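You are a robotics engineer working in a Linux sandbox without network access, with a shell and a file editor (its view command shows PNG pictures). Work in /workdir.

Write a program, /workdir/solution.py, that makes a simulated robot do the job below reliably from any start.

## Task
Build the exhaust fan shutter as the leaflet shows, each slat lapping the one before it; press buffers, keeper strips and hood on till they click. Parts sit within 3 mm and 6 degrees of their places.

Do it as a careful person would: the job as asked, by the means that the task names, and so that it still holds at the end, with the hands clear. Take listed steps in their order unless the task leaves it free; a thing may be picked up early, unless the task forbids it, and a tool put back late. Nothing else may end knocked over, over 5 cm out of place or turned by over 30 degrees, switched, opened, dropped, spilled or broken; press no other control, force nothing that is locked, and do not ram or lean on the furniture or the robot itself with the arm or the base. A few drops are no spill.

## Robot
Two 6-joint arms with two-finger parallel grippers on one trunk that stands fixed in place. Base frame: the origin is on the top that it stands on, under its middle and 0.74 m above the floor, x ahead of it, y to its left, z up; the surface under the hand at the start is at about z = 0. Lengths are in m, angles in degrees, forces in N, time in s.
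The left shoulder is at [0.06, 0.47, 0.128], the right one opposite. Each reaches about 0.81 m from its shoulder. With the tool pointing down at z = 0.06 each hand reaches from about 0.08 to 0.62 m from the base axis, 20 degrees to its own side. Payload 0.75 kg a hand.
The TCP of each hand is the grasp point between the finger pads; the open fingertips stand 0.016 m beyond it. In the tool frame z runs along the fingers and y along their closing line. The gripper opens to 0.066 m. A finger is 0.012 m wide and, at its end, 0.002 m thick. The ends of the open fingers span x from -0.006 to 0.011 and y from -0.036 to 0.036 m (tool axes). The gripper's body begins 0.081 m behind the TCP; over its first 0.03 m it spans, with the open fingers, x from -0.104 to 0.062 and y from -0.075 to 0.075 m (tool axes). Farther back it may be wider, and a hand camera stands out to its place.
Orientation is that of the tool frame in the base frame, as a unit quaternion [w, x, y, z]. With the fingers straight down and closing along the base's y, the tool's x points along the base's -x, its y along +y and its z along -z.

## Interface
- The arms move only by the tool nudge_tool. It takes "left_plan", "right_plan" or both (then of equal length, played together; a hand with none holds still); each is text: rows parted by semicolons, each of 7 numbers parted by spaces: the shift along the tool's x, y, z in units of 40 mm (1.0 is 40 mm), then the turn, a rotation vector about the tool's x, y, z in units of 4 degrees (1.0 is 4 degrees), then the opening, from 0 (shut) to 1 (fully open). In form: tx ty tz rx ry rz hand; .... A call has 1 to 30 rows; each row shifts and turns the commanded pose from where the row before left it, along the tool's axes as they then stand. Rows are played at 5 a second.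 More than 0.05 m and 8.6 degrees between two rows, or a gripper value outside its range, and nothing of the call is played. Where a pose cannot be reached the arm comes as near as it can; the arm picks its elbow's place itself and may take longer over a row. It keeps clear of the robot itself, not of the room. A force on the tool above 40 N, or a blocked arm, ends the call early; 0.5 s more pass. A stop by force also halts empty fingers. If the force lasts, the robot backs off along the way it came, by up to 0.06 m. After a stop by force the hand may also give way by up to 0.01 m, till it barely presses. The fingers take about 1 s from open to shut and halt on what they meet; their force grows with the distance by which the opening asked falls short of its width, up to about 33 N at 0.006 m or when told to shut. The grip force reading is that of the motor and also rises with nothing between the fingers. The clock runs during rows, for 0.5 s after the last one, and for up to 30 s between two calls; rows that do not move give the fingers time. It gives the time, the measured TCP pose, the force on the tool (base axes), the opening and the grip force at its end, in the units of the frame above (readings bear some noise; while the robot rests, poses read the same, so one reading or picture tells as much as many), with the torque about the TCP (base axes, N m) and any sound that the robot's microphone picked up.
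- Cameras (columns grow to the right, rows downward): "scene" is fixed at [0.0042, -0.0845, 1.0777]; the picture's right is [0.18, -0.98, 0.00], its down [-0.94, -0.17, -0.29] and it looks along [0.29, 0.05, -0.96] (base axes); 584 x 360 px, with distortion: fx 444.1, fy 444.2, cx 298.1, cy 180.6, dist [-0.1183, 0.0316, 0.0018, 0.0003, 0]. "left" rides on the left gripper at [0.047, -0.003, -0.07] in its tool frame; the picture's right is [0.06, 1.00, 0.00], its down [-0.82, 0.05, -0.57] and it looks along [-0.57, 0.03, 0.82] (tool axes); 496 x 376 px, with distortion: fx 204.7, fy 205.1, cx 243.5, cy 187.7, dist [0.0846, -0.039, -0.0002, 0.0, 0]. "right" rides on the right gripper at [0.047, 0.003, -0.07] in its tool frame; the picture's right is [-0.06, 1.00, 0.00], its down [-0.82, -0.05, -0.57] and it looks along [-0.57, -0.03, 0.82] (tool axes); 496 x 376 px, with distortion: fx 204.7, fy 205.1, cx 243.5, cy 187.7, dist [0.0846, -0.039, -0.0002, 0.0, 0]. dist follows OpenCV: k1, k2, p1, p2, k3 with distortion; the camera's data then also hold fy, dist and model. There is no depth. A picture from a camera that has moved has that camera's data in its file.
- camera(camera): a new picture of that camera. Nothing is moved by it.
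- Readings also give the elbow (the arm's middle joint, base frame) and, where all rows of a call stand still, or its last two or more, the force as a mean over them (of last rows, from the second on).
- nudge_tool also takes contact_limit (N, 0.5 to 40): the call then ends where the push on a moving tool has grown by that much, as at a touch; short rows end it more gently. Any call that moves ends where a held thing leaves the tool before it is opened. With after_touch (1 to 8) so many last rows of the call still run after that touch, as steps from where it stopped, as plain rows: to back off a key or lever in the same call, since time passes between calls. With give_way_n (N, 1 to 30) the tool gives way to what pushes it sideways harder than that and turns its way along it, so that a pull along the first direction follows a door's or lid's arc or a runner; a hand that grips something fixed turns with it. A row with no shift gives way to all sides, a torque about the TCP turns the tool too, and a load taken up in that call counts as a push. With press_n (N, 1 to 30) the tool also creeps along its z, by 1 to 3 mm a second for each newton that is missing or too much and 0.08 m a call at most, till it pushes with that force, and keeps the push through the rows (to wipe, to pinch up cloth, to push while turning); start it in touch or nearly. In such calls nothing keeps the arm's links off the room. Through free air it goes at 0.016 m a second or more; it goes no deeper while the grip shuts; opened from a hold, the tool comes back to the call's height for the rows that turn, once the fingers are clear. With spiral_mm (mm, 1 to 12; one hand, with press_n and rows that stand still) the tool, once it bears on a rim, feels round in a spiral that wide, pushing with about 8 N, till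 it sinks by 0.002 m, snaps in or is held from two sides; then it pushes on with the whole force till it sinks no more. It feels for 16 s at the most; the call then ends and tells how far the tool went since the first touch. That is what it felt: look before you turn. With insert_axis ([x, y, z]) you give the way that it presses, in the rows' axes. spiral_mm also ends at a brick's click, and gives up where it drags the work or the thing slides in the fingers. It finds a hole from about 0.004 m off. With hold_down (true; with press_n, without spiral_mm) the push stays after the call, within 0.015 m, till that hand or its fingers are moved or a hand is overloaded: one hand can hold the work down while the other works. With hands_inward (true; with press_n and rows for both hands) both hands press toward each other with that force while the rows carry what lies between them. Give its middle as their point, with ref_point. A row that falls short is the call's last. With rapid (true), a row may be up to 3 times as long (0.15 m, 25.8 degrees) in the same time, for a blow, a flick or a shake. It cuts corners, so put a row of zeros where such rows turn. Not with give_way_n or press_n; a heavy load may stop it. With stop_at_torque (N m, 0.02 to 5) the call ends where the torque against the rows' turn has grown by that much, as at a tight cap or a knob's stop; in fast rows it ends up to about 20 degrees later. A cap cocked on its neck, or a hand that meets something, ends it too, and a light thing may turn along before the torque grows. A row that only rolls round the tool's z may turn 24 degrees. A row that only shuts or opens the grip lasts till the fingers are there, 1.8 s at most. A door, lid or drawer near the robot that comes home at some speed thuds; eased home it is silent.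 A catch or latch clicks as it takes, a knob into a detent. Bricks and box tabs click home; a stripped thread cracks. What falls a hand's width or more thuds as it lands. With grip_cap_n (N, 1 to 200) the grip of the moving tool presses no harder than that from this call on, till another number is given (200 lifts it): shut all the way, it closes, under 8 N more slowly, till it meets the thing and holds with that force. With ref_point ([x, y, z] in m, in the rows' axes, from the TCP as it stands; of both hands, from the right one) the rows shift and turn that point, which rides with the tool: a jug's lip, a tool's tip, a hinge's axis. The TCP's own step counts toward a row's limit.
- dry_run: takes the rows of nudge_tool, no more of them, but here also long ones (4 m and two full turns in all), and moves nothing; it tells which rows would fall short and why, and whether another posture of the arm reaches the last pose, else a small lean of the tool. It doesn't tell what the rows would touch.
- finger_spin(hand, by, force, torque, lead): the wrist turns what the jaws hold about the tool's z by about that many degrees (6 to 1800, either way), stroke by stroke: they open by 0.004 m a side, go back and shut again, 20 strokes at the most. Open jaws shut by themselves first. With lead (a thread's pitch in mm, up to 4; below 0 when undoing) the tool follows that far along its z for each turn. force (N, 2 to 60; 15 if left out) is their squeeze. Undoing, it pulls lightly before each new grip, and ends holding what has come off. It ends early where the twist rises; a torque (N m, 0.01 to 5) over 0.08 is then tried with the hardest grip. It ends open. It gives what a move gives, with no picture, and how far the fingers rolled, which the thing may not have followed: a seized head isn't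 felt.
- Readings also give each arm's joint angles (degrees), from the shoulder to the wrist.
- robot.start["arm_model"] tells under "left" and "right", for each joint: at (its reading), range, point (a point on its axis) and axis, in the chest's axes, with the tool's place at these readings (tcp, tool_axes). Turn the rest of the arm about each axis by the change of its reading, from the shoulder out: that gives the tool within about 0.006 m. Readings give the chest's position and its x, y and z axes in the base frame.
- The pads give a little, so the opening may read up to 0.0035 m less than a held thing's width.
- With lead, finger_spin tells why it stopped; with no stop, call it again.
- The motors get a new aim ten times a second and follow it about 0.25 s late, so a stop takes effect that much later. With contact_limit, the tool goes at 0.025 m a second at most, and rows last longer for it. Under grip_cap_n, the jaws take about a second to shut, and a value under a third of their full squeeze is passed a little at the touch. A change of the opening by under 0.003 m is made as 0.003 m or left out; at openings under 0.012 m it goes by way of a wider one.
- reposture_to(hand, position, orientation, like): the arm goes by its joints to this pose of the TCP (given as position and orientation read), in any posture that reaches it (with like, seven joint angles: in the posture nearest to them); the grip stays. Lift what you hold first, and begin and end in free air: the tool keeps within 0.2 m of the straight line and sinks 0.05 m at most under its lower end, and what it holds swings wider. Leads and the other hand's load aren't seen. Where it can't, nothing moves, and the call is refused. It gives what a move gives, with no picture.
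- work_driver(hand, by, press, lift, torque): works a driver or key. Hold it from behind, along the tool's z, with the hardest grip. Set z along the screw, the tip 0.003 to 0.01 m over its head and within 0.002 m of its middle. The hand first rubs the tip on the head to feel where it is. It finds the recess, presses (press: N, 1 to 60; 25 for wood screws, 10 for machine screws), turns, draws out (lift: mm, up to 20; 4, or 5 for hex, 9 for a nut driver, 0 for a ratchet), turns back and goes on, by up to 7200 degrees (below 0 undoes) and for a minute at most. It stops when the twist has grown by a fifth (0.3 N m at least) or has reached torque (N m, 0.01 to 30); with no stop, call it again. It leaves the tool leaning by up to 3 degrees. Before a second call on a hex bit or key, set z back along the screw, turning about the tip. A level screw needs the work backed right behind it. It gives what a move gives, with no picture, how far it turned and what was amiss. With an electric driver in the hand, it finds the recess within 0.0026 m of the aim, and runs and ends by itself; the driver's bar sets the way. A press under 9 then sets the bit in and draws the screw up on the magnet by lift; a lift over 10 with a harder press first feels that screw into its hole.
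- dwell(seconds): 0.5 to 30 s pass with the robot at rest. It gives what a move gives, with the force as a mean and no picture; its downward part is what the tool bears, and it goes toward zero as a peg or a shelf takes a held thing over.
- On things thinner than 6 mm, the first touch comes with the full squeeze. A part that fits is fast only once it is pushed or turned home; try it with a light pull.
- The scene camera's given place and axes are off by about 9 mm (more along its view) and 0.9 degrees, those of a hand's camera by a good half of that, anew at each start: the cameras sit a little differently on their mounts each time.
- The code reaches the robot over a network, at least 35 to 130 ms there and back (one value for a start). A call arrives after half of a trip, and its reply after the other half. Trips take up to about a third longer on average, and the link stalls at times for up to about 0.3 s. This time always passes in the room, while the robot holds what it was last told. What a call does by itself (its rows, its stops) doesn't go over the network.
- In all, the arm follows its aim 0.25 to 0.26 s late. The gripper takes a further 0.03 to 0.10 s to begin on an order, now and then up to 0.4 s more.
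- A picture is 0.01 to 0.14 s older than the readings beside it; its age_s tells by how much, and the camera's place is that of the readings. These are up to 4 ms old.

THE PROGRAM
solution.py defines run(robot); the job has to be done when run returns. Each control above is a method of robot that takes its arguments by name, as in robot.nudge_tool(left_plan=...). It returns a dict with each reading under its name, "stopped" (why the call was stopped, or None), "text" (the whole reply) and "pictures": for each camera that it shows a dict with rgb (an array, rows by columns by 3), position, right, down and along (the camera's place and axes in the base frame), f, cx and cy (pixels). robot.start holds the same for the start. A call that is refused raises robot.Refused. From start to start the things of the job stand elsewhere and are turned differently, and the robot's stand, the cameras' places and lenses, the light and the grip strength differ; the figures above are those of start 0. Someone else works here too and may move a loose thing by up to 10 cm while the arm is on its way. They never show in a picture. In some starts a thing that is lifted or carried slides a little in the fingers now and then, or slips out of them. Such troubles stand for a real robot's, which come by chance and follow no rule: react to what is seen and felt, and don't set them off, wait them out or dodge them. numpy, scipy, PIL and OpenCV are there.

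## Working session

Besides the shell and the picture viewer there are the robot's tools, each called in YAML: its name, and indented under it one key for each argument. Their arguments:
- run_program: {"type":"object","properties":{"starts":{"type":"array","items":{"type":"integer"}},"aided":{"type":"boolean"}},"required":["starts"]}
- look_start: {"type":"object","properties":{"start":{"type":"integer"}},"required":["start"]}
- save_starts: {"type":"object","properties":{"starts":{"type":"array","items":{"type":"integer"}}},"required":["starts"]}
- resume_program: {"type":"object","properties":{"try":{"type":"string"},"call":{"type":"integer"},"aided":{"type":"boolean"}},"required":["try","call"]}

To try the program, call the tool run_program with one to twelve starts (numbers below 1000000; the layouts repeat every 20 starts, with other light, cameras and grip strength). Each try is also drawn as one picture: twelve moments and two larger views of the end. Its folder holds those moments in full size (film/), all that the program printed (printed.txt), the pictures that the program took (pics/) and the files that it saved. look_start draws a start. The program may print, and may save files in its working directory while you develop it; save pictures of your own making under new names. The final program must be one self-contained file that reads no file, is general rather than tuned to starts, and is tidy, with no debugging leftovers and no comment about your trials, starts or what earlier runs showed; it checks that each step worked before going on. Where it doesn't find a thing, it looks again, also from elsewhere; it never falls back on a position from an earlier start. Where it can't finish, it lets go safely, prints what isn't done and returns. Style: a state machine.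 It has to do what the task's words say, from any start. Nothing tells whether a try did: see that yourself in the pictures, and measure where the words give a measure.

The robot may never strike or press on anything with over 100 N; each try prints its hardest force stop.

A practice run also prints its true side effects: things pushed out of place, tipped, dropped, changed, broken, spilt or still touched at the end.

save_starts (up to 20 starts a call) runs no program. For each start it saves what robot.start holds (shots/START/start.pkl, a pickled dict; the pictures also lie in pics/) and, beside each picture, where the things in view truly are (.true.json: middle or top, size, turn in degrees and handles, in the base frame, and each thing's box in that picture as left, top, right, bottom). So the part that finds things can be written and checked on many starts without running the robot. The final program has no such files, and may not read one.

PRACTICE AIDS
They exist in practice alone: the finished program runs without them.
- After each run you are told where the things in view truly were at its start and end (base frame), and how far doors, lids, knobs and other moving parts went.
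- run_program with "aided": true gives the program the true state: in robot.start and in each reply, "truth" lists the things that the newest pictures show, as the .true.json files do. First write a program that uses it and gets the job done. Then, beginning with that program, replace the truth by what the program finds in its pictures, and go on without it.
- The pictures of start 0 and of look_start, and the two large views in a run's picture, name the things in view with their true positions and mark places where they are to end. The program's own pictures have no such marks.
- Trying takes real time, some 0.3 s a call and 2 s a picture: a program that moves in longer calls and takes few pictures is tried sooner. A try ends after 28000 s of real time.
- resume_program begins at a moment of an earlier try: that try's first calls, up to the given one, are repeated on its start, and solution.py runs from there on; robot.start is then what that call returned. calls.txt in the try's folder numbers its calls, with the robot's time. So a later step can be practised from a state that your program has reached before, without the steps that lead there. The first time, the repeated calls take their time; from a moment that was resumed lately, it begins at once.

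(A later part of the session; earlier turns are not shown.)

```bash
cd /workdir && cat src/parts.py src/hand.py
```

```text
from src.world import *

# The parts, in mm. Each has x along its length and z up; the frame has y from the sill to the head.
POCKETS = -46.3 + 28.1 * np.arange(5)
WALL_TOP = 34
BOARD_TOP = 9 * MM


def frame_solids():
    solids = [box(-70.1, 70.1, -96, -70.2, 1.5, 19, "pale"), box(-70.1, 70.1, 74.1, 96, 1.5, WALL_TOP, "pale")]
    for s in (-1, 1):
        solids += [box(82.2 * s, 90.1 * s, -96, 96, 1.5, WALL_TOP, "pale"), box(90.1 * s, 106 * s, -96, 96, 1.5, 3.9, "pale"),
                   box(70.1 * s, 82.2 * s, -96, 96, 1.5, 25.7, "pale"), box(63.4 * s, 70.1 * s, -70.2, 74.1, 1.5, 3.6, "pale")]
        starts = [[(y + 4.9, WALL_TOP), (y + 3, 29.7), (y + 3, 25.7)] for y in np.r_[-99, POCKETS]]
        ends = [[(y - 3, 25.7), (y - 3, 29.7), (y - 4.9, WALL_TOP)] for y in POCKETS] + [[(96, 25.7), (96, WALL_TOP)]]
        solids += [prism(0, 70.1 * s, 82.2 * s, a + b, "pale") for a, b in zip(starts, ends)]
        solids += [rod(2, WALL_TOP, 43.2, x * s, y, 2.65, "pale") for x, y in ((81, -80.1), (81, 80.1), (45, 86.1))]
        solids += [rod(2, 19, 26.3, 40 * s, -79.3, 2.3, "pale")] + [rod(2, 3.9, 4, 98.1 * s, y, 2.8, "black") for y in (-80, 80)]
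    return solids


def rectangle(y0, y1, z0, z1):
    return [(0, y, z) for y in (y0, y1) for z in (z0, z1)]


def placed(x, y, z, R=None):
    return pose(R, np.array([x, y, z]) * MM)


def handle(section, offsets, clear, R=np.eye(3), bite=1.5):
    """Where a part can be gripped: its cross-section, how far from its middle, how far the fingertips stay off its foot,
    and how far past its widest place they go at the least."""
    return SimpleNamespace(section=np.array(section) @ R.T * MM, axis=R[:, 0], offsets=np.array(offsets) * MM, clear=clear * MM,
                           bite=bite * MM)


class Kind:
    """A kind of part.

    rests: the ways in which it can lie, each with how unusual that is; wobble: by how many degrees it may lie off a rest
    (roll, pitch); twins: turns that change nothing about it; ends: its points that have to meet the frame; entry: the
    height over its seat at which they first can; play: how far off they may then be; pegs: the places on its top that are
    pressed; pins: its black points."""

    def __init__(self, name, solids, spacing, handles, rests, wobble, twins, ends, entry=0, play=0.9, pegs=(), pins=()):
        self.name, self.solids, self.shape, self.handles = name, solids, Shape(solids, spacing), handles
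        self.rests, self.wobble, self.twins, self.entry = rests, wobble, [pose(R) for R in twins], entry * MM
        self.play = play
        self.ends, self.pegs, self.pins = (np.reshape(points, (-1, 3)) * MM for points in (ends, pegs, pins))
        low, high = self.shape.corners.min(0), self.shape.corners.max(0)
        self.middle, self.size = (low + high) / 2, high - low
        self.corners = np.array(list(itertools.product(*zip(low, high))))

    def outline(self, margin):
        return self.corners + margin * np.sign(self.corners - self.middle)


def rolls(*ways):
    return [(turn(Z, yaw) @ turn(X, roll), odd) for roll, odd in ways for yaw in (0, 180)]


SAME = [np.eye(3)]
HALF_TURN = [np.eye(3), turn(Z, 180)]
FRAME = Kind(
    "frame", frame_solids(), 4.0,
    handles=[handle(rectangle(74.1, 96, 0, WALL_TOP), [0, 20, -20], 11)]
    + [handle(rectangle(70.1, 90.1, 0, WALL_TOP), [0], 11, turn(Z, yaw)) for yaw in (-90, 90)],
    rests=[(turn(Z, yaw), 0) for yaw in (0, 90, 180, 270)], wobble=(1.5, 1.5), twins=SAME, ends=[(0, 90, 0), (0, -90, 0)])
SCREEN = Kind(
    "insect screen",
    [box(61 * s, 68.6 * s, -70.7, 70.7, 0, 4, "green") for s in (-1, 1)] + [box(-61, 61, 63 * s, 70.7 * s, 0, 4, "green") for s in (-1, 1)]
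    + [box(-61, 61, -5.85, 5.85, 3.5, 16, "green"), box(-61, 61, -63, 63, 3, 3.5, "mesh")], 4.0,
    handles=[handle(rectangle(-6, 6, 4, 16), [18], 2.5)],
    rests=[(turn(Z, yaw), 0) for yaw in (0, 90)], wobble=(4, 4), twins=HALF_TURN, ends=[(68, 70, 0), (-68, -70, 0)], entry=30, play=1.4)
BUFFER_BODY = rod(2, 0.12, 11.88, 0, 0, 5.88, "red", 16)
BUFFER = Kind(
    "buffer", [BUFFER_BODY], 1.5,
    handles=[handle(BUFFER_BODY.corners / MM @ R, offsets, clear, R)
             for R, offsets, clear in [(turn(Z, yaw), [0], 3.3) for yaw in range(0, 180, 20)] + [(turn(Y, 90), [0, 2.5, -2.5], 1.8)]],
    rests=[(np.eye(3), 0)] + [(turn(Z, yaw) @ turn(Y, 90), 0.02) for yaw in range(0, 180, 45)], wobble=(0.5, 0.5),
    twins=[turn(Z, yaw) for yaw in range(0, 360, 30)], ends=[(0, 0, 0)], entry=7.5, pegs=[(0, 0, 12)])
SLAT = Kind(
    "slat", [box(-68.7, 68.7, -18.4, 16.4, -3.1, -1.3, "pale"), box(-68.7, 68.7, -18.4, -16.9, -1.3, 7, "pale"),
             rod(0, -68.7, 68.7, 15.4, -4.3, 2.95, "grey")] + [rod(0, 68.7 * s, 80.5 * s, 15.4, -4.3, 2.25, "black") for s in (-1, 1)], 3.0,
    handles=[handle([(0, -18.4, -3.1), (0, 15.4, -7.3), (0, 18.4, -4.3), (0, -18.4, 7)], [28, 36, 20, 58], 2.2)],
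    rests=rolls((0, 0), (165, 0.03)), wobble=(6, 4), twins=SAME, ends=[(80, 15.4, -4.3), (-80, 15.4, -4.3)], entry=7, play=1.3,
    pins=[(75, 15.4, -4.3), (-75, 15.4, -4.3)])
KEEPER = Kind(
    "keeper strip", [box(-88, 88, -8.95, 8.95, 0, 12, "dark")]
    + [rod(2, z, z + 0.1, 80.2 * s, 0, 3.6, "black") for s in (-1, 1) for z in (-0.1, 12)], 3.0,
    handles=[handle(rectangle(-9, 9, 0, 12), [38, 46, 18, 10, 70], 3)],
    rests=[(np.eye(3), 0)] + rolls((90, 0.04)), wobble=(5, 4), twins=HALF_TURN, ends=[(80, 0, 0), (-80, 0, 0)], entry=9,
    pegs=[(72, 0, 12), (-72, 0, 12)])
HOOD = Kind(
    "hood", [box(-69, 69, -9, 9, 0, 9.8, "pale"), box(-69, 69, 5.75, 8.9, 9.8, 22.9, "pale"),
             prism(0, -69, 69, [(8.9, 22.9), (1.4, 36), (-1.75, 36), (5.75, 22.9)], "pale")]
    + [rod(2, z, z + 0.1, 45 * s, 0, 3.45, "black") for s in (-1, 1) for z in (-0.1, 9.8)], 3.0,
    handles=[handle([(0, y, z) for y, z in ((-9, 0), (9, 0), (8.9, 22.9), (1.4, 36), (-1.75, 36), (-9, 9.8))], [24, 34, 14, 46, 60], 3, bite=3.5)],
    rests=rolls((0, 0), (98, 0), (118, 0), (-100, 0.02)), wobble=(8, 4), twins=SAME, ends=[(45, 0, 0), (-45, 0, 0)], entry=9,
    pegs=[(45, 0, 36), (-45, 0, 36)])
STRIPS = (SLAT, KEEPER, HOOD)


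def slat_pose(pocket, height, roll):
    return placed(0, pocket, height, turn(X, -roll)) @ placed(0, -15.4, 4.3)


def seat(kind, T, release=None):
    """A part's place in the frame's axes, and the pose at which the fingers let go of it."""
    return SimpleNamespace(kind=kind, T=T, release=T if release is None else release)


# In the leaflet's order.
SEATS = ([seat(SCREEN, placed(0, 1.95, 3.8))] + [seat(BUFFER, placed(x, -79.3, 19)) for x in (40, -40)]
         + [seat(SLAT, slat_pose(y, 28, 4), slat_pose(y, 30.5, 6)) for y in POCKETS]
         + [seat(KEEPER, placed(x, 0, WALL_TOP, turn(Z, 90))) for x in (81, -81)] + [seat(HOOD, placed(0, 86.1, WALL_TOP))])
from src.parts import *

# The joints stick until their command leads them by this much; the shoulder's share grows with its load.
DEAD_BAND = np.radians([0.14, 0.135, 0.42, 0.18, 0.22, 0.15])
STIFFNESS = np.array([340.0, 340, 340, 110, 110, 110])
JOINT_NOISE = np.radians([0.06, 0.1, 0.12, 0.1, 0.12, 0.12])
WAIST_LIMIT = 76.3
LEAN_TOLERANCE = np.radians(2.2)
TOUCH = 9.0
FINGERTIPS = np.array([[0.004, 0, TIP]])
# The camera's pole and the arms' own feet: x, y, how near the robot lets a gripper come, and height.
POSTS = np.array([(0, 0, 0.105, 1.0), (0.06, 0.47, 0.108, 0.14), (0.06, -0.47, 0.108, 0.14)])


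class Trouble(Exception):
    """A step did not go as it should."""


def finger_points(opening):
    """Points on the fingers, in the tool's axes."""
    rings = [(16, (-1, 4, 9), (0, 2.3)), (11, (-2.8, 10), (0.5, 4.3)), (6, (-4.5, 11), (1, 6.3)), (-4, (-8, 13), (2, 10.4)),
             (-14, (-12, 15), (3, 14.4)), (-35, (-20, 21), (23,))]
    return np.array([(x, side * (y + opening / 2 / MM), z) for z, xs, ys in rings for x in xs for y in ys for side in (-1, 1)]) * MM


# Points on the gripper's body and its camera, in the tool's axes.
BODY_POINTS = np.array([(x, y, z) for x in (-104, -20, 62) for y in range(-75, 76, 25) for z in (-81, -130)]
                       + [(66, y, -62) for y in (-22, 22)] + [(x, y, -52) for x in (-28, 32) for y in (-55, 55)]
                       + [(x, y, -220) for x in (-45, 45) for y in (-45, 45)]) * MM


def post_room(points):
    """How far points stay outside the room that the robot keeps round its own body."""
    level = np.linalg.norm(points[:, None, :2] - POSTS[:, :2], axis=2)
    return (np.hypot(level, np.maximum(points[:, 2:] - POSTS[:, 3], 0)) - POSTS[:, 2]).min(1)


class Hand(Body):
    """One arm: moves its fingers to true poses, in spite of the friction in its joints."""

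    def __init__(self, robot, side):
        super().__init__(robot.start, side)
        self.robot, self.reply = robot, robot.start
        self.q = self.joints(self.reply)
        self.command, self.sent, self.band = self.q.copy(), self.q.copy(), DEAD_BAND.copy()
        self.opening = FULL_OPENING
        self.clicks = 0
        self.mirror = np.array([1, np.sign(self.shoulder[1]), 1])
        self.find_fingers(self.reply["pictures"][side])
        self.blank = self.view(self.reply["pictures"][side], self.reply)

    @property
    def T(self):
        return self.tool(self.q)

    @property
    def width(self):
        return self.reply[self.side + "_gripper_width"]

    @property
    def force(self):
        return np.array(self.reply[self.side + "_wrist_force"])

    @property
    def shoulder(self):
        return self.chain.points[1]

    def call(self, control, **arguments):
        """Uses one of the robot's controls, and counts the clicks that are heard meanwhile; a pop undoes one."""
        try:
            reply = getattr(self.robot, control)(**arguments)
        except self.robot.Refused as refusal:
            raise Trouble(f"{control} was refused: {refusal}") from refusal
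        heard = " ".join(line for line in reply["text"].splitlines() if "heard" in line)
        self.clicks += heard.count("snap") + heard.count("click") - heard.count("pop")
        return reply

    def look(self):
        return self.view(self.call("camera", camera=self.side)["pictures"][self.side], self.reply)

    def joints_for(self, T, near=None):
        """The readings at which the fingers are truly at T, or None if that is not well within reach."""
        base, hand = self.ends(self.errors)
        goal = inv(base) @ T @ inv(hand)
        wrist = goal[:3, 3] - 0.2 * goal[:3, 2] - self.shoulder
        if np.linalg.norm(wrist) > 0.594 or np.linalg.norm(wrist[:2]) < 0.1:
            return None
        q = near
        if near is None:
            q, home = self.chain.zero.copy(), self.chain.points[4] - self.shoulder
            q[0] += (np.arctan2(wrist[1], wrist[0]) - np.arctan2(home[1], home[0])) * self.chain.axes[0, 2]
            now, _, axes = self.chain.links(q)
            q[5] += rotvec(goal[:3, :3] @ now[:3, :3].T) @ axes[5]
        q = self.chain.inverse(goal, q)
        if q is None:
            return None
        q = q - self.offsets(q, self.errors)
        if near is None:
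            q[5] = (q[5] + np.pi) % (2 * np.pi) - np.pi
        low, high = self.chain.range.T
        return q if np.all((q > low + 0.04) & (q < high - 0.04)) and abs(np.degrees(q[0])) < WAIST_LIMIT else None

    def strain(self, *poses):
        """How awkward some poses are for the arm: 0 if all are easy, infinite if one is out of reach."""
        worst = 0
        for T in poses:
            q = self.joints_for(T)
            if q is None or post_room(apply(T, BODY_POINTS)).min() < 0:
                return np.inf
            degrees = np.abs(np.degrees(q))
            waist = ramp(degrees[0], 68, 75) + 6 * ramp(degrees[0], 74, WAIST_LIMIT)
            worst = max(worst, waist + ramp(degrees[2], 48, 30) + ramp(degrees[4], 35, 15) + ramp(degrees[5], 150, 173))
        return worst

    def path(self, q, T, step):
        """Joint angles along the straight way from q to T, eased at both ends."""
        end = self.joints_for(T)
        if end is None:
            raise Trouble("a pose is out of reach")
        start = self.tool(q)
        count = max(np.linalg.norm(T[:3, 3] - start[:3, 3]) / step, np.abs(end - q).max() / np.radians(9) * min(2, 0.035 / step))
        count = int(count * 1.15) + 2
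        pace = np.minimum(np.minimum(np.arange(count) + 1, count - np.arange(count)), 3)
        way, near = [], q
        for share in np.cumsum(pace) / pace.sum():
            blend = q + (end - q) * share
            near = self.joints_for(pose(self.tool(blend)[:3, :3], start[:3, 3] + (T[:3, 3] - start[:3, 3]) * share), near)
            way.append(blend if near is None else near)
            near = way[-1]
        return way

    def way(self, poses, step=0.035):
        way = []
        for T in poses:
            if T is poses[-1] or np.abs(gap(T, self.tool(way[-1] if way else self.q))).max() > 2 * MM:
                way += self.path(way[-1] if way else self.q, T, step)
        return way

    def bands(self, q):
        load = abs(self.chain.weight_torque(q)[1])
        return self.band * (1, max(load, 2), 1, 1, 1, 1)

    def play(self, commands):
        """Sends joint commands as rows."""
        rows, aim = [], self.chain.forward(self.command)
        for command in commands:
            whole = gap(self.chain.forward(command), aim)
            count = int(max(np.linalg.norm(whole[:3]) / 0.048, np.linalg.norm(whole[3:]) / np.radians(8.4))) + 1
            for _ in range(count):
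                local = both(aim[:3, :3].T) @ whole / count
                rows.append(np.r_[local[:3] / 0.04, np.degrees(local[3:]) / 4, self.opening / FULL_OPENING])
                aim = nudged(aim, whole / count)
        self.command = self.sent = commands[-1]
        for first in range(0, len(rows), 30):
            plan = "; ".join(" ".join(f"{value:.6f}" for value in row) for row in rows[first:first + 30])
            self.reply = self.call("nudge_tool", **{self.side + "_plan": plan})
            self.q = self.joints(self.reply)
            if self.reply["stopped"] or "out of reach" in self.reply["text"]:
                self.command = self.q.copy()
                raise Trouble(f"the {self.side} arm was stopped: {self.reply['stopped'] or 'out of reach'}")

    def follow(self, way, free=True):
        """Leads the joints along a way. In free air, what they then lag by corrects the model of their friction."""
        commands, command, reached, sense = [], self.command, self.q, np.zeros(6)
        before, slack = self.q, self.command - self.q
        for q in way:
            moves = np.abs(q - reached) > np.radians(0.04)
            sense = np.where(moves, np.sign(q - reached), sense)
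            command, reached = np.where(moves, q + sense * self.bands(q), command), np.where(moves, q, reached)
            commands.append(command)
        self.play(commands)
        if free:
            short = (reached - self.q) * sense
            stuck = (sense != 0) & (np.abs(self.q - before) < np.radians(0.04))
            self.command = self.command - sense * np.where(stuck, short + np.radians(0.03), 0.7 * short)
            reverse = (slack * sense < -0.5 * self.bands(self.q)) & (np.abs(way[-1] - before).max() < np.radians(4))
            self.band = np.clip(self.band * (1 + 0.15 * reverse * short / self.bands(self.q)), 0.6 * DEAD_BAND, 1.5 * DEAD_BAND)

    def move(self, T, step, free=True):
        self.follow(self.path(self.q, T, step), free)

    def back_off(self, distance):
        """Draws the fingers back along themselves, or as nearly so as the arm reaches."""
        ways = [distance * unit(way + swerve * self.mirror) for swerve in (0, 0.3 * X, 0.3 * Y) for way in (-self.T[:3, 2], Z)]
        self.move(min((pose(p=way) @ self.T for way in ways), key=lambda T: self.strain(T) == np.inf), step=distance / 4)

    def settle(self, T, points, tolerance, tries=8):
        """Creeps to T until some points of the tool are within (level, upright) mm of where T puts them, or rest on something."""
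        scale = np.tile(1 / (np.array(tolerance)[[0, 0, 1]] * MM), len(points))
        for _ in range(tries):
            now = self.T
            miss = (apply(T, points) - apply(now, points)).ravel() * scale
            lean = gap(T, now)[3:] / LEAN_TOLERANCE
            if max(np.abs(miss).max(), np.abs(lean).max()) < 1 or self.force[2] > TOUCH and miss[2::3].mean() < 1:
                break
            J = self.chain.jacobian(self.q)
            J = np.vstack([np.vstack([J[:3] - skew(p) @ J[3:] for p in points @ now[:3, :3].T]) * scale[:, None], J[3:] / LEAN_TOLERANCE])
            miss, best = np.r_[miss, lean], None
            lead = (self.command - self.q) / self.bands(self.q)
            for chosen in itertools.product((0, 1), repeat=6):
                chosen = np.array(chosen, bool)
                step = np.linalg.solve((J * chosen).T @ (J * chosen) + np.eye(6) * 1e3, (J * chosen).T @ miss)
                noise = JOINT_NOISE * chosen * (1.5 - 0.5 * np.clip(lead * np.sign(step), -1, 1))
                cost = ((J @ step - miss) ** 2).sum() + 0.3 * ((J * noise) ** 2).sum()
                if np.abs(step).max() > np.radians(0.05) and (best is None or cost < best[0]):
                    best = cost, step
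            if best is None:
                break
            self.follow([self.q + best[1]] * 2, free=self.force[2] < TOUCH)

    def lower(self, T, points, level, stride=3 * MM, up=Z):
        """Creeps down to T, holding some points of the tool on their lines. Returns by how much it was kept short."""
        free, stalls, lead = self.force[2], 0, 0
        short = (apply(self.T, points) - apply(T, points)).mean(0) @ up
        for _ in range(int(short / stride) + 6):
            if short < 0.7 * MM:
                break
            self.settle(pose(p=max(0, short - stride) * up) @ T, points, (level, 0.6), 1)
            before, short = short, (apply(self.T, points) - apply(T, points)).mean(0) @ up
            stalls = stalls + 1 if before - short < 0.3 * min(before, stride) else 0
            lead = lead + self.sent - self.command if stalls else 0
            note("      lower", short * 1e3, gap(self.T, T) * np.repeat([1e3, 57.3], 3), "F", self.force)  #DEV
            if self.force[2] - free > (TOUCH, 5, 2, -np.inf)[stalls]:
                break
        self.command = self.command + lead
        return short

    def push(self, force, rows=4):
        """Bears with a force (base axes) on what the tool touches."""
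        goal = self.q + self.chain.jacobian(self.q)[:3].T @ force / STIFFNESS
        self.play([self.command + (goal - self.command) * min(1, (k + 1) / (rows - 1)) for k in range(rows)])

    def relax(self, rest=0):
        self.push(-rest * Z, 2)

    def grip(self, opening):
        self.opening = float(np.clip(opening, 0, FULL_OPENING))
        self.play([self.command] * 3)
```

```bash
cd /workdir && cat src/seek.py src/scene.py
```

```text
from src.hand import *

TABLE = np.array([[0.05, -0.64], [0.70, 0.64]])
UNSEEN = 0.25


class Lead:
    """A spot at which a part may lie, and the view that shows it, if any does."""

    def __init__(self, kind, point, yaw, score=1, view=None):
        self.kind, self.point, self.yaw, self.score, self.view = kind, point, yaw, score, view

    @property
    def fresh(self):
        """Whether it is known to be something that was not there before."""
        return self.view is not None and self.view.changes is not None


def grid(low, high, cell):
    return np.stack(np.meshgrid(*(np.arange(a, b, cell) for a, b in zip(low, high)), indexing="ij"), -1)


def footprint(half):
    """Points all over a level rectangle."""
    points = np.stack(np.meshgrid(*(np.linspace(-h, h, int(h / 0.004) + 1) for h in half), [0]), -1)
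    return points.reshape(-1, 3)


def tint_at(view, tint, spots, level, blur=0.0):
    """A tint as the view shows it at some spots of a level, and which of them it shows at all."""
    points = np.concatenate([spots, np.full(spots.shape[:-1] + (1,), level)], -1)
    camera = view.camera
    pixels = view.project(apply(inv(camera), points))
    steep = np.linalg.norm(spots - camera[:2, 3], axis=-1) < 1.5 * (camera[2, 3] - level)
    return view.read(view.tint(tint, blur), pixels), view.shows(pixels) & steep


def templates(shape, cell):
    """For each yaw, a filter that answers to the shape's tint within its outline from above, and to none around it."""
    middle = (shape.corners.min(0) + shape.corners.max(0)) / 2
    half = int((np.linalg.norm(np.ptp(shape.corners, axis=0)[:2]) / 2 + 0.02) / cell)
    spots = grid([-half, -half], [half + 1, half + 1], 1) * cell + middle[:2]
    met = shape.cast(5 * Z, np.c_[spots.reshape(-1, 2), np.full(spots[..., 0].size, -5)])[1]
    inside = (shape.tints[met] == shape.tint).reshape(spots.shape[:2])
    away = cv2.distanceTransform((~inside).astype(np.uint8), cv2.DIST_L2, 3) * cell
    around = (away > 0.004) & (away < 0.018)
    kernel = (inside / inside.sum() - around / around.sum()).astype(np.float32)
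    return [(yaw, cv2.warpAffine(kernel, cv2.getRotationMatrix2D((half, half), yaw, 1), kernel.shape))
            for yaw in (np.arange(0, 180, 6.0) if half * cell > 0.04 else [0.0])]


def leads(view, kind, near=None, foot=0.007):
    """Spots at which a view has something of a kind's tint and outline, the likeliest first."""
    cell, level = (2 * MM if kind is BUFFER else 3 * MM), foot + kind.size[2] / 2
    spots = grid(*(TABLE if near is None else (near[:2] - 0.24, near[:2] + 0.24)), cell)
    tint, seen = tint_at(view, kind.shape.tint, spots, level)
    tint = np.where(seen, tint, UNSEEN).astype(np.float32)
    yaws, kernels = zip(*templates(kind.shape, cell))
    scores = np.array([cv2.GaussianBlur(cv2.filter2D(tint, -1, kernel), (0, 0), 0.8) for kernel in kernels])
    best, found = scores.max(0), []
    if near is not None:
        best[np.linalg.norm(spots - near[:2], axis=2) > 0.12] = 0
    for _ in range(14):
        at = np.unravel_index(best.argmax(), best.shape)
        lead = Lead(kind, np.r_[spots[at], level], yaws[scores[:, at[0], at[1]].argmax()], best[at], view)
        local = (spots - spots[at]) @ turn(Z, lead.yaw)[:2, :2]
        best[np.all(np.abs(local) < kind.size[:2] * (0.75, 0.5) + 0.006, 2)] = 0
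        if kind in STRIPS:
            # The edge of a wide thing answers to the filter too, but has the tint on one side.
            sides = [np.all(np.abs(local - (0, side * 0.035)) < (0.06, 0.012), 2) for side in (-1, 1)]
            lead.score -= 0.5 * np.ptp([tint[side].sum() / max(side.sum(), 1) for side in sides])
        found += [lead] * bool(lead.score > 0.27)
    return found


def merit(view, kind, fit):
    """A fit's worth, less something if the part's pins are not where it puts them."""
    if fit is None:
        return 0
    pixels = view.project(apply(fit.T, kind.pins))
    black = view.read(view.tint("black"), pixels)[view.shows(pixels)]
    return worth(fit) - 0.15 * np.sum(1 - black) / max(len(black), 1)


def unlike(kind, A, B):
    """Whether a kind lies in another way at A than at B."""
    if kind is BUFFER:
        return abs(A[:3, 2] @ B[:3, 2]) < 0.8
    return min(np.linalg.norm(gap(A, B @ twin)[3:]) for twin in kind.twins) > np.radians(35)


def oddness(kind, T):
    """How unusual it is for a kind to lie as at T."""
    return max(kind.rests, key=lambda rest: rest[0][2] @ T[2, :3])[1]


def other_rests(kind, T):
    """All the ways in which a kind can lie where T has it."""
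    along, across = T[:3, 0], unit(np.cross(Z, T[:3, 0] + 1e-3 * T[:3, 2]))
    base = np.c_[along, across, np.cross(along, across)] if kind in STRIPS else np.eye(3) if kind is BUFFER else T[:3, :3]
    return [Rotation.from_matrix(base @ R).as_matrix() for R, _ in kind.rests]


def resting(kind, R, middle, shift, lax=1):
    """The place of a part that lies about as R turns it, with its middle known to `shift` mm; `lax` times as loosely as usual."""
    if kind is FRAME:
        return Place(pose(R, middle * (1, 1, 0)), spread(shift, 0.2, 0.05, 4))
    doubt = spread(shift, shift, 1, 15 if kind is BUFFER else 4)
    across = unit(np.cross(Z, R[:, 0] + 1e-3 * R[:, 2]))
    axes = np.c_[np.cross(across, Z), across]
    doubt[3:, 3:] += axes @ np.diag((lax * np.radians(kind.wobble)) ** 2) @ axes.T
    return Place(pose(R, middle - R @ kind.middle), doubt)


def hollowness(view, T, end):
    """How much darker than its rim the middle of one end face of a buffer at T is."""
    around = np.linspace(0, 2 * np.pi, 12, endpoint=False)
    rings = np.array([np.c_[r * np.cos(around), r * np.sin(around), np.full(12, 6 + 6 * end)] for r in (1.0, 4.2)]) * MM
    middle, rim = np.median(view.read(view.image, view.project(apply(T, rings)))[..., 0], 1)
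    return np.log((rim + 8) / (middle + 8))
from src.seek import *

CELL = 2.5 * MM
MAT_TOP = 1.5 * MM
CLUTTER_TOP = 0.022
LEAFLET_LEAN = 0.4
SLACK = spread(0.8, 0.8, 0.4, 0.4)
FRAME_BULK = Shape([box(-109, 109, -99, 99, 0, 6, ""), box(-93, 93, -99, 99, 0, 44, "")])


class Scene:
    """What is known of the table: the frame with the parts seated in it, the bare ground and the leaflet."""

    def __init__(self, world):
        self.world, self.frame, self.frame_misses = world, None, 0
        self.seated, self.riders, self.assembly = [], [], FRAME.shape
        self.spots = grid(*TABLE, CELL)
        self.mat, self.board, self.paper, self.screen = np.zeros((4,) + self.spots.shape[:2], np.float32)
        # For each y of the chart: the x of the nearest bit of the leaflet's foot, and how far to the side that is.
        self.leaflet_foot, self.leaflet_aside = np.full((2, self.spots.shape[1]), 9.0)

    def add_seated(self, kind, T):
        self.seated.append((kind, T))
        solids = [moved(solid, at) for part, at in self.seated for solid in part.solids]
        self.riders, self.assembly = [(Shape(solids), None)], Shape(FRAME.solids + solids)

    @property
    def frame_lost(self):
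        return self.frame_misses > 1

    def over_frame(self, points, margin=0.0):
        if self.frame is None:
            return np.zeros(points.shape[:-1], bool)
        local = (points[..., :2] - self.frame.T[:2, 3]) @ self.frame.T[:2, :2]
        return np.all(np.abs(local) < FRAME.size[:2] / 2 + margin, -1)

    def chart(self, view):
        """Notes where a view shows bare mat, bare board, paper and the screen. What earlier views showed there fades."""
        for layer, tint, level in ((self.mat, "mat", MAT_TOP), (self.board, "wood", BOARD_TOP), (self.paper, "pale", 0),
                                   (self.screen, "green", 0.02)):
            found, seen = tint_at(view, tint, self.spots, level)
            if layer is self.screen:
                found = cv2.morphologyEx(cv2.medianBlur(found * seen, 3), cv2.MORPH_CLOSE, np.ones((27, 27)))
            if self.frame:
                near = seen & self.over_frame(self.spots, 0.07)
                eye, *spots = apply(inv(self.frame.T), np.vstack([view.camera[:3, 3], np.insert(self.spots[near], 2, level, 1)]))
                seen[near] = FRAME_BULK.cast(eye, np.reshape(spots, (-1, 3)) - eye)[0] > 1
            layer[seen] = np.maximum(0.7 * layer, found)[seen]
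            layer[self.over_frame(self.spots, 3 * MM)] = tint == "mat"

    def chart_anew(self, views):
        for layer in (self.mat, self.board, self.paper, self.screen):
            layer[:] = 0
        for view in views:
            self.chart(view)
        sheet = cv2.blur(self.paper * (np.maximum(self.mat, self.board) < 0.5), (9, 9)) > 0.35
        sheet = cv2.morphologyEx(sheet.astype(np.uint8), cv2.MORPH_CLOSE, np.ones((9, 9)))
        sheet = cv2.morphologyEx(sheet, cv2.MORPH_OPEN, np.ones((33, 49)))
        if sheet.any():
            aside, (nearest,) = distance_transform_edt(~sheet.any(0), return_indices=True)
            foot = minimum_filter1d(np.where(sheet.any(0), self.spots[sheet.argmax(0), 0, 0], 9), 17)
            self.leaflet_foot, self.leaflet_aside = foot[nearest], aside * CELL

    def cells(self, points):
        return tuple(np.clip(np.round((points[:, :2] - TABLE[0]) / CELL).astype(int), 0, np.array(self.mat.shape) - 1).T)

    def ground(self, points, clutter=CLUTTER_TOP):
        """The height of what lies under some points, the frame left aside; `clutter` where no bare ground was seen."""
        mat, board, screen = (ramp(layer[self.cells(points)], 0.15, 0.45) for layer in (self.mat, self.board, self.screen))
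        return np.maximum(board * BOARD_TOP + (1 - board) * (1 - mat) * clutter, screen * CLUTTER_TOP)

    def open_space(self):
        """How far each cell is from the boards and the screen."""
        taken = cv2.morphologyEx((np.maximum(self.board, self.screen) > 0.4).astype(np.uint8), cv2.MORPH_OPEN, np.ones((3, 3)))
        return (cv2.distanceTransform(1 - taken, cv2.DIST_L2, 5) - cv2.distanceTransform(taken, cv2.DIST_L2, 5)) * CELL

    def elbow_room(self, points):
        """How far points stay from the tall things."""
        row = self.cells(points)[1]
        leaflet = self.leaflet_foot[row] + LEAFLET_LEAN * points[:, 2] - points[:, 0]
        leaflet = np.where(self.leaflet_aside[row] > 0, np.maximum(leaflet, self.leaflet_aside[row]), leaflet)
        return np.minimum(leaflet - 0.012, post_room(points) + 0.02)

    def room(self, points, clutter=CLUTTER_TOP):
        """How far points stay from everything."""
        room = points[:, 2] - self.ground(points, clutter)
        near = self.over_frame(points, 0.01)
        if near.any():
            built = self.assembly.clearance(apply(inv(self.frame.T), points[near]))
            room[near] = np.minimum(room[near], np.maximum(built, points[near, 2] - FRAME.size[2] - 0.03))
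        return np.minimum(room, self.elbow_room(points))

    def near_frame(self, kind, point):
        """Whether a part with its middle at a point may lie on the frame."""
        return kind is not FRAME and self.over_frame(point, kind.size[0] / 2 + 0.005)

    def support(self, kind, yaw, spot):
        """How a part comes to lie on the frame and the ground round it: how it is tipped, and how high the foot of its middle is."""
        under = footprint(kind.size[:2] / 2 - 3 * MM)
        local = apply(inv(self.frame.T), spot * (1, 1, 0) + under @ turn(Z, yaw).T)
        heights = np.maximum(5 * (1 - self.assembly.cast(5 * Z, local - 5 * Z)[0]), 3 * MM)
        slopes = grid((-0.4, -0.4), (0.41, 0.41), 0.025).reshape(-1, 2) * (kind.size[:2] > 0.1)
        levels = (heights - slopes @ under[:, :2].T).max(1)
        best = np.argmin(levels + 0.01 * np.linalg.norm(slopes, axis=1))
        return rot(turn(Z, yaw) @ (slopes[best, 1], -slopes[best, 0], 0)), levels[best]

    def lies(self, view, lead, R):
        """The ways in which the part of a lead can lie, turned by R: on the ground, or on the frame. Each is a turn and a middle."""
        kind, eye = lead.kind, view.camera[:3, 3]

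        def middle(foot):
            return eye + (lead.point - eye) * (eye[2] - foot - np.ptp(kind.shape.corners @ R[2]) / 2) / (eye[2] - lead.point[2])

        ways = [(R, middle(0 if kind is FRAME else 0.007))]
        if self.near_frame(kind, lead.point):
            foot = self.support(kind, lead.yaw, middle(0.025))[1]
            tip, foot = self.support(kind, lead.yaw, middle(foot))
            ways += [(tip @ R, middle(foot))] * bool(foot > 0.012)
        return ways

    def has_room(self, kind, T):
        """Whether a loose part can be at T: not sunk into the table or the frame, and not where another one is seated."""
        if kind is FRAME:
            return True
        core = apply(inv(self.frame.T) @ T, kind.middle + np.linspace(-0.4, 0.4, 9)[:, None] * kind.size * X)
        taken = any(np.linalg.norm(apply(at, part.middle) - core[4]) < 0.007 for part, at in self.seated)
        return not taken and core[4, 2] > -4 * MM and np.mean(self.assembly.clearance(core) < -2.5 * MM) < 0.3

    def blockers(self, view, kind):
        """What may hide a thing of this kind in a view."""
        return self.riders if kind is FRAME else [(self.assembly, inv(view.camera) @ self.frame.T)]

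    def is_loose(self, lead):
        """Whether a lead can be anything but the leaflet, the frame or a part that is seated in it."""
        if np.any(lead.point[:2] < TABLE[0] + 0.045) or np.any(lead.point[:2] > TABLE[1] - 0.045) or post_room(lead.point[None])[0] < 0:
            return False
        if self.elbow_room(lead.point[None])[0] < (0.05 if lead.kind is FRAME else -0.01):
            return False
        if lead.kind is FRAME or lead.fresh or not self.over_frame(lead.point):
            return True
        seats = [apply(inv(self.frame.T @ T), lead.point)[:2] for kind, T in self.seated if kind is lead.kind]
        return lead.kind.shape.tint != "pale" and not any(np.all(np.abs(off) < lead.kind.size[:2] / 2 + 0.012) for off in seats)

    def agree(self, views, kind, place):
        """Fits a kind in some views at once, from a rough place. Returns how well it explains them, and its pose."""
        T, doubt = place.T, place.doubt
        for view in views:
            into = both(view.camera[:3, :3].T)
            seen, slack = self.world.expect(view, Place(T, SLACK))
            fit = view.fit(kind.shape, seen, into @ doubt @ into.T + slack, self.blockers(view, kind))
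            if fit is None:
                return 0, T
            told = into.T @ np.linalg.solve(fit.information @ slack + np.eye(6), fit.information) @ into
            doubt = np.linalg.inv(np.linalg.inv(doubt) + told)
            T = nudged(T, doubt @ told @ gap(view.camera @ fit.measured, T))
        fits = [view.fit(kind.shape, *self.world.expect(view, Place(T, SLACK)), self.blockers(view, kind)) for view in views[len(views) == 1:]]
        score = np.mean([merit(view, kind, fit) for view, fit in zip(views, fits or [fit])])
        return score - oddness(kind, T) - 0.3 * (not self.has_room(kind, T)), T

    def first_guess(self, view, lead, lax):
        """How the part of a lead lies, as far as one view tells. How far it is from the camera is known the least."""
        kind, eye, guesses = lead.kind, view.camera[:3, 3], []
        for R, _ in kind.rests:
            for way, middle in self.lies(view, lead, turn(Z, lead.yaw) @ R):
                place, ray = resting(kind, way, middle, np.sqrt(lax) * (1.5 if kind is BUFFER else 4), lax), (middle - eye) / (eye - middle)[2]
                place.doubt[:3, :3] += (lax * 9 * MM) ** 2 * np.outer(ray, ray) * (kind is not FRAME)
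                guesses.append(self.agree([view], kind, place))
        return max(guesses, key=lambda guess: guess[0])

    def weigh(self, views, kind, poses):
        """The ways in which a part can lie at or like some poses, each with how well it explains some views; the best first."""
        ways = [(T[:3, :3], apply(T, kind.middle)) for T in poses] + [(R, apply(poses[0], kind.middle)) for R in other_rests(kind, poses[0])]
        return sorted((self.agree(views, kind, resting(kind, R, middle, 4, 2)) for R, middle in ways), key=lambda guess: -guess[0])

    def find(self, view, kind, place, blockers):
        T, cov = self.world.expect(view, place)
        fit = view.fit(kind.shape, T, 2 * cov, self.blockers(view, kind) + list(blockers), 0.76)
        note("  sight", kind.name, view, kind, fit, T)  #DEV
        return fit if fit and fit.count >= 15 else None

    def adopt(self, views, kind, T):
        """The place of a part that some views show at T. The arms learn from them."""
        near, place = (resting(kind, T[:3, :3], apply(T, kind.middle), shift) for shift in (2, 15))
        for view, fit in [(view, self.find(view, kind, near, ())) for view in views]:
            if worth(fit) > 0.68:
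                self.world.add(view, place, fit)
        return near if place.slot is None else place

    def sight(self, view, kind, place, least=0.68, blockers=()):
        """Looks for a thing at its place in a view, and learns from it. Tells whether it was there."""
        fit = self.find(view, kind, place, blockers)
        if worth(fit) > least:
            self.world.add(view, place, fit)
        return worth(fit) > least

    def sight_frame(self, view, blockers=()):
        """Finds the frame in a view, close by or a little way off. A view in which it is hidden says nothing against it."""
        if len(view.edges(FRAME.shape, self.world.expect(view, self.frame)[0], self.riders + list(blockers), FRAME.shape.spacing)[0]) < 20:
            return True
        best = 0.57, None, None
        for shift in (0, 8, 20):
            place = Place(self.frame.T, spread(shift, 0.2, 0.05, shift / 2)) if shift else self.frame
            fit = self.find(view, FRAME, place, blockers)
            best = max(best, (worth(fit) - 0.03 * bool(shift) - 0.004 * shift, place, fit), key=lambda option: option[0])
            if best[0] > 0.7:
                break
        _, place, fit = best
        self.frame_misses = 0 if fit else self.frame_misses + 1
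        if fit:
            self.frame = place
            self.world.add(view, place, fit)
        return bool(fit)

    def touch_frame(self):
        """The frame has been touched and may have crept."""
        self.frame = Place(pose(turn(Z, heading(self.frame.T)), self.frame.T[:3, 3] * (1, 1, 0)), spread(2, 0.2, 0.05, 1))
```

```bash
cd /workdir && cat src/plan.py
```

```text
from src.scene import *

HEADROOM = 0.032
FRAME_HOME = np.array([0.275, 0.045, 180])
LEANS = (0, 10, -10, 20, -20, 28, -28, 35, -40)
ROLLS = (0, 7, -7, 14, -14, 22, -22)
PAD_GIVE = 1.1 * MM


def cheapest(options, extra):
    """Of some (cost, item), the one that costs least with extra(item) added, which is dear to reckon."""
    best = np.inf, None
    for cost, item in sorted(options, key=lambda option: option[0]):
        if cost >= best[0]:
            break
        best = min(best, (cost + extra(item), item), key=lambda option: option[0])
    return best


def within_reach(hand, T):
    """T, or else the nearest pose toward the shoulder that the hand reaches."""
    inward = unit((hand.shoulder - T[:3, 3]) * (1, 1, 0))
    return min((pose(p=way * inward) @ T for way in np.arange(0, 0.07, 0.01)), key=lambda T: hand.joints_for(T) is None)


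def tilt(T):
    return angle(T[:3, 2], Z)


def slant(T):
    return angle(T[:3, 2], -Z)


class Grasp:
    """A way to grip a part from above, with the camera looking along the handle."""

    def __init__(self, handle, way, offset, lean, roll):
        self.handle, self.way, self.offset, self.lean, self.roll = handle, way, offset, lean, roll

    def at(self, P):
        """The tool's pose for a part at P, the part's width between the fingers, and the way up from there."""
        axis = self.way * P[:3, :3] @ self.handle.axis
        across = unit(np.cross(-Z, axis))
        upright = np.c_[np.cross(across, -Z), across, -Z] @ turn(X, self.roll)
        across, up, R = upright[:, 1], -upright[:, 2], upright @ turn(Y, self.lean)
        section = apply(P, self.handle.section) + self.offset * axis
        side, height = section @ across, section @ up
        widest = min(height[side > side.max() - 2.5 * MM].max(), height[side < side.min() + 2.5 * MM].max())
        tips = min(height.min() + self.handle.clear, widest - self.handle.bite) + 5 * MM * abs(R[:, 0] @ up)
        pinch = min(height.mean(), tips + 6 * MM)
        touch = section.mean(0) + across * ((side.max() + side.min()) / 2 - side.mean()) + up * (pinch - height.mean())
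        return pose(R, touch + R[:, 2] * (tips - pinch) / (R[:, 2] @ up) - R @ FINGERTIPS[0]), np.ptp(side), up

    def skew(self, kind, P):
        """The cost of pads that meet a part askew: a block turns flat against them, but a slat is flipped."""
        T, width, up = self.at(P)
        if kind is not SLAT:
            return (kind in STRIPS) * max(0, np.degrees(np.arccos(np.abs(T[:3, 1] @ P[:3, :3]).max().clip(0, 1))) - 14) / 6
        side, height = np.array([T[:3, 1], up]) @ apply(P, self.handle.section).T
        one, other = height[side > side.max() - 2.5 * MM], height[side < side.min() + 2.5 * MM]
        return max(0, np.degrees(max(one.min() - other.max(), other.min() - one.max()) / width) - 7) / 3


def grasps(kind, P):
    """The grasps of a part at P, each with its cost."""
    leans, rolls = LEANS[:9 if kind is BUFFER else 7], ROLLS[:7 if kind in STRIPS and tilt(P) > 4 else 1]
    return [(abs(lean) / 15 + abs(roll) / 24 + 0.25 * rank + 1.5 * (offset > 0.05 or kind is FRAME and handle is not kind.handles[0]),
             Grasp(handle, way, offset, lean, roll))
            for handle in kind.handles if abs(P[2, :3] @ handle.axis) < 0.55
            for way, (rank, offset), lean, roll in itertools.product((1, -1), enumerate(handle.offsets), leans, rolls)]


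def squared(kind, held):
    """A part's pose in the tool once the pads have turned it flat against them, if it is nearly so."""
    facing = held[:3, np.abs(held[1, :3]).argmax()]
    if kind is BUFFER and abs(held[1, 2]) < 0.7:
        facing = unit(Y - held[1, 2] * held[:3, 2])
    facing = facing * np.sign(facing[1])
    if angle(facing, Y) > (25 if kind in (KEEPER, HOOD) else 18):
        return held
    pads = pose(p=FINGERTIPS[0] - 3 * MM * Z)
    return pads @ pose(rot(np.cross(facing, Y))) @ inv(pads) @ held


def unrest(kind, P):
    """How far a part that is let go at P is from standing: 0 if it stands, 4 if it will lie, 8 on its head."""
    if kind is not BUFFER:
        return min(angle(P[2, :3], R[2]) / 10 + 4 * (R[2, 2] < 0.9) for R, _ in kind.rests)
    return min(abs(tilt(P) - rest) / 12 + rest / 22.5 + 9 * (abs(tilt(P) - rest) > 28) for rest in (0, 90, 180))


class Planner:
    """Chooses the poses of the hands."""

    def __init__(self, scene, hands):
        self.scene, self.hands, self.failed = scene, hands, []

    def effort(self, hand, T, opening, margin=0.0):
        """The cost of a pose: for an awkward posture, for coming near things, and for having failed before."""
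        cost, fingers = hand.strain(T), apply(T, finger_points(opening))
        if cost == np.inf or self.scene.elbow_room(np.vstack([fingers, apply(T, BODY_POINTS)])).min() < -5 * MM:
            return np.inf
        maybe, surely = (np.clip(margin + 1 * MM - self.scene.room(fingers, clutter), 0, 6 * MM) for clutter in (CLUTTER_TOP, 0))
        body = margin + 8 * MM - self.scene.room(apply(T, BODY_POINTS))
        again = sum(4 * np.exp(-np.sum((gap(T, other) / np.repeat([0.012, 0.3], 3)) ** 2)) for other in self.failed)
        return cost + (maybe.sum() + 2 * np.maximum(surely - 2 * MM, 0).sum()) / (10 * MM) + max(body.max(), 0) / (3 * MM) + again

    def vantage(self, hand, corners, azimuth, dip=22):
        """A pose from which a hand's camera sees some corners, looking about that way and `dip` degrees off straight down."""
        def stand(option):
            swing, tip, aim, roll, distance = option
            R = turn(Z, azimuth + swing) @ turn(X, roll) @ DOWN @ turn(Y, aim - dip - tip)
            return pose(R, corners.mean(0) - R @ (turn(Y, -aim) @ Z * distance + hand.mount[:3, 3]))

        def extra(option):
            T = stand(option)
            hidden = 12 * np.mean(~hand.blank.shows(hand.blank.project(apply(inv(T @ hand.mount), corners))))
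            return hidden + self.effort(hand, T, FULL_OPENING, 0.025)

        options = itertools.product((0, 20, -20, 45, -45, 90, -90, 180), (0, 15, -15), (18, 27), (0, 20, -20), np.arange(0.13, 0.29, 0.03))
        cost, best = cheapest([(abs(o[0]) / 40 + abs(o[1]) / 15 + abs(o[3]) / 15 + o[4] / 0.07, o) for o in options], extra)
        note("  vantage", hand.side, cost, best)  #DEV
        if cost > 14:
            raise Trouble("there is no place to look from")
        return stand(best)

    def route(self, hand, T, load):
        """The joint angles of a way to T that stays high and clear of the tall things, with some points of a load."""
        points = np.vstack([BODY_POINTS, finger_points(FULL_OPENING), load])
        height = self.scene.assembly.corners[:, 2].max() + HEADROOM
        first, last = (within_reach(hand, raised(P, max(0, height - apply(P, points)[:, 2].min()))) for P in (hand.T, T))
        wanted = min(0.025, *(self.scene.elbow_room(apply(P, points)).min() - 2 * MM for P in (hand.T, T)))
        floor = min(height, *(apply(P, points)[:, 2].min() for P in (hand.T, T))) - 0.035
        hubs = [(x, P[1, 3], max(first[2, 3], last[2, 3]) + lift) for lift in (0, 0.05) for x in (0.28, 0.22, 0.34) for P in (last, first)]
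        best = -np.inf, None
        for stops in [[]] + [[pose(P[:3, :3], hub) for P in (first, last)] for hub in hubs]:
            stops = [P for P in [first] + stops + [last] if hand.joints_for(P) is not None]
            way = hand.way(stops + [T])
            swept = np.vstack([apply(hand.tool(q), points) for q in way])
            room = min(self.scene.elbow_room(swept).min(), swept[:, 2].min() - floor)
            best = max(best, (room, way), key=lambda option: option[0])
            if room > wanted:
                break
        return best[1]

    def frame_sites(self):
        """The best few places for the frame, each with its cost: on bare mat, where both hands reach all of it."""
        space, sites = self.scene.open_space(), []
        for shift in itertools.product(np.arange(-30, 41, 10) * MM, np.arange(-30, 41, 5) * MM, (0, -6, 6)):
            x, y, yaw = FRAME_HOME + shift
            site = pose(turn(Z, yaw), (x, y, 0))
            under = apply(site, footprint(FRAME.size[:2] / 2))
            cramped = max(0, 0.014 - space[self.scene.cells(under)].min()) / (2 * MM)
            sites.append((self.remoteness(site) + cramped + 60 * max(0, np.mean(self.scene.ground(under) > 4 * MM) - 0.02), site))
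        return sorted(sites, key=lambda site: site[0])[:6]

    @staticmethod
    def remoteness(T):
        """How far a frame at T is from where the hands reach it best; up to 1 is near enough."""
        return np.linalg.norm(np.r_[T[:2, 3] - FRAME_HOME[:2], wrap(heading(T) - FRAME_HOME[2])] / (0.016, 0.018, 12))

    def delivery(self, hand, kind, held, width, goals):
        """The cheapest of some (cost, pose) to which a hand can bring a part."""
        def extra(P):
            T = P @ inv(held)
            return hand.strain(raised(T, 0.05)) + (hand.strain(T) if kind is FRAME else self.effort(hand, T, width + 3 * MM))

        return cheapest([(cost + 0.1 * max(0, slant(P @ inv(held)) - 22), P) for cost, P in goals if slant(P @ inv(held)) < 38], extra)

    @staticmethod
    def detour(kind, held):
        """The cost of a grip that cannot deliver: the part has to be handed over or set down first."""
        if kind is not BUFFER and slant(held) > 60:
            return 8 + 4 * ramp(abs(held[0, 3]), 0.045, 0.02) + max(0, slant(held) - 145) / 5
        return 12 + min(unrest(kind, pose(DOWN @ turn(Y, lean)) @ held) for lean in LEANS)

    def pick(self, kind, P, goals):
        """The hand, grasp and opening with which to pick up a part at P."""
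        def extra(option):
            hand, grasp, spare = option
            T, width, _ = grasp.at(P)
            cost = self.effort(hand, T, width + spare) + hand.strain(raised(T, 0.08 if kind is FRAME else 0.06))
            if cost == np.inf:
                return cost
            helds = [squared(kind, inv(T) @ P)] + [inv(T) @ P] * (kind is SLAT)
            return cost + max(min(self.delivery(hand, kind, held, width, goals)[0], self.detour(kind, held)) for held in helds)

        options = [(cost + grasp.skew(kind, P), grasp) for cost, grasp in grasps(kind, P)]
        options = [(cost + narrow, (hand, grasp, spare)) for cost, grasp in options for hand in self.hands
                   for narrow, spare in ((0, 0.013), (0.8, 0.007))]
        cost, best = cheapest(options, extra)
        if best is None:
            raise Trouble(f"the {kind.name} is out of reach")
        note("  pick", best[0].side, cost, best[1].way, best[1].offset, best[1].lean, best[1].roll, best[2])  #DEV
        return best

    def parking(self, hand, kind, held, width, helper):
        """A pose in which to set a part down on bare ground, upright if it can be, where `helper` reaches it."""
        outline = footprint(kind.size[:2] / 2 + (0.03 if kind is BUFFER else 0.012))
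        points = np.vstack([apply(held, kind.shape.corners), finger_points(width)])
        stances = [(unrest(kind, pose(R) @ held), R) for lean in LEANS for roll in (0, 6, -6) for R in [DOWN @ turn(X, roll) @ turn(Y, lean)]]
        stances = sorted(stances, key=lambda stance: stance[0])[:3]
        options = []
        for spot in grid((0.14, -0.42), (0.47, 0.43), 0.025).reshape(-1, 2):
            reach = np.linalg.norm(spot - helper.shoulder[:2])
            away = np.linalg.norm(spot - hand.T[:2, 3]) / 0.2 + 8 * ramp(reach, 0.48, 0.66) + 8 * ramp(reach, 0.3, 0.2) + 4 * ramp(spot[0], 0.22, 0.14)
            for yaw in range(0, 360, 30):
                under = apply(pose(turn(Z, yaw), np.r_[spot, 0]), outline)
                heights = self.scene.ground(under)
                level = min(np.median(heights), BOARD_TOP)
                # The boards carry cradles that the chart does not show.
                rough = 3 * ramp(level, 0, BOARD_TOP) + 30 * np.mean((np.abs(heights - level) > 3 * MM) | self.scene.over_frame(under, 0.1 * self.scene.frame_lost))
                for cost, R in stances:
                    R = turn(Z, yaw) @ R
                    T = pose(R, np.r_[spot - (R @ apply(held, kind.middle))[:2], level - (points @ R[2]).min()])
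                    options.append((cost + away + rough, T))
        cost, T = cheapest(options, lambda T: self.effort(hand, raised(T, 1 * MM), width + 0.008) + hand.strain(raised(T, 0.05)))
        note("  parking", cost, T)  #DEV
        if T is None:
            raise Trouble(f"there is nowhere to set the {kind.name} down")
        return T

    def poke(self, point, along):
        """A hand and a pose in which its shut fingertips touch a point, lying across a part that runs `along` that heading."""
        options = []
        for yaw, lean, roll in itertools.product((90, -90, 45, -45, 135, -135), (0, 8, -8, 16, -16, 24, -24), (0, 10, -10)):
            R = turn(Z, along + yaw) @ DOWN @ turn(Y, lean) @ turn(X, roll)
            T = pose(R, point - R @ (FINGERTIPS[0] - np.sign(lean) * 3 * MM * X))
            options += [(abs(abs(yaw) - 90) / 45 + abs(lean) / 8 + abs(roll) / 8, (hand, T)) for hand in self.hands]
        best = cheapest(options, lambda o: self.effort(o[0], raised(o[1], 4 * MM), 0) + o[0].strain(raised(o[1], 0.04)))[1]
        if best is None:
            raise Trouble("a peg is out of reach")
        return best

    def meeting(self, giver, held, taker, kind, goals):
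        """Where the giver is to hold out a part, and the taker's pose in the part's axes."""
        fingers = apply(inv(held), finger_points(0.04))
        takes = []
        for cost, grasp in grasps(kind, np.eye(4)):
            G, width, _ = grasp.at(np.eye(4))
            apart = np.linalg.norm(apply(G, finger_points(width + 0.014))[:, None] - fingers, axis=2).min()
            cost += 8 * ramp(apart, 0.035, 0.01) + max(0, angle(G[:3, 2], held[2, :3]) - 120) / 5
            takes.append((cost + min(self.delivery(taker, kind, inv(G), width, goals)[0], 10), G))
        options = []
        for cost, G in sorted(takes, key=lambda take: take[0])[:4]:
            # Both hands slant down toward the part, each from its own side.
            down, across = unit(G[:3, 2] + held[2, :3] + 1e-3 * X), unit(G[:3, 2] - held[2, :3]) * -np.sign(taker.shoulder[1])
            level = DOWN @ np.linalg.inv(np.c_[unit(np.cross(across, down)), across, np.cross(unit(np.cross(across, down)), across)])
            for x, y, z, yaw, roll in itertools.product((0.25, 0.32), (-0.16, -0.08, 0, 0.08, 0.16), (0.13, 0.18), range(-40, 41, 20), (0, 12, -12)):
                P = pose(turn(Z, yaw) @ turn(X, roll) @ level, (x, y, z))
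                low = ramp(apply(P, kind.corners)[:, 2].min(), 0.09, 0.06)
                options.append((cost + abs(roll) / 12 + abs(yaw) / 40 + 10 * (z - 0.13) + 9 * low + self.scene.over_frame(P[:3, 3]), (P, G)))

        def extra(option):
            P, G = option
            return (self.effort(giver, P @ inv(held), FULL_OPENING) + giver.strain(P @ inv(held) @ pose(p=-0.07 * Z))
                    + self.effort(taker, P @ G, FULL_OPENING) + taker.strain(P @ G @ pose(p=-0.09 * Z)))

        cost, best = cheapest(options, extra)
        note("  meeting", cost, best)  #DEV
        if best is None:
            raise Trouble("the hands cannot meet")
        return best
```

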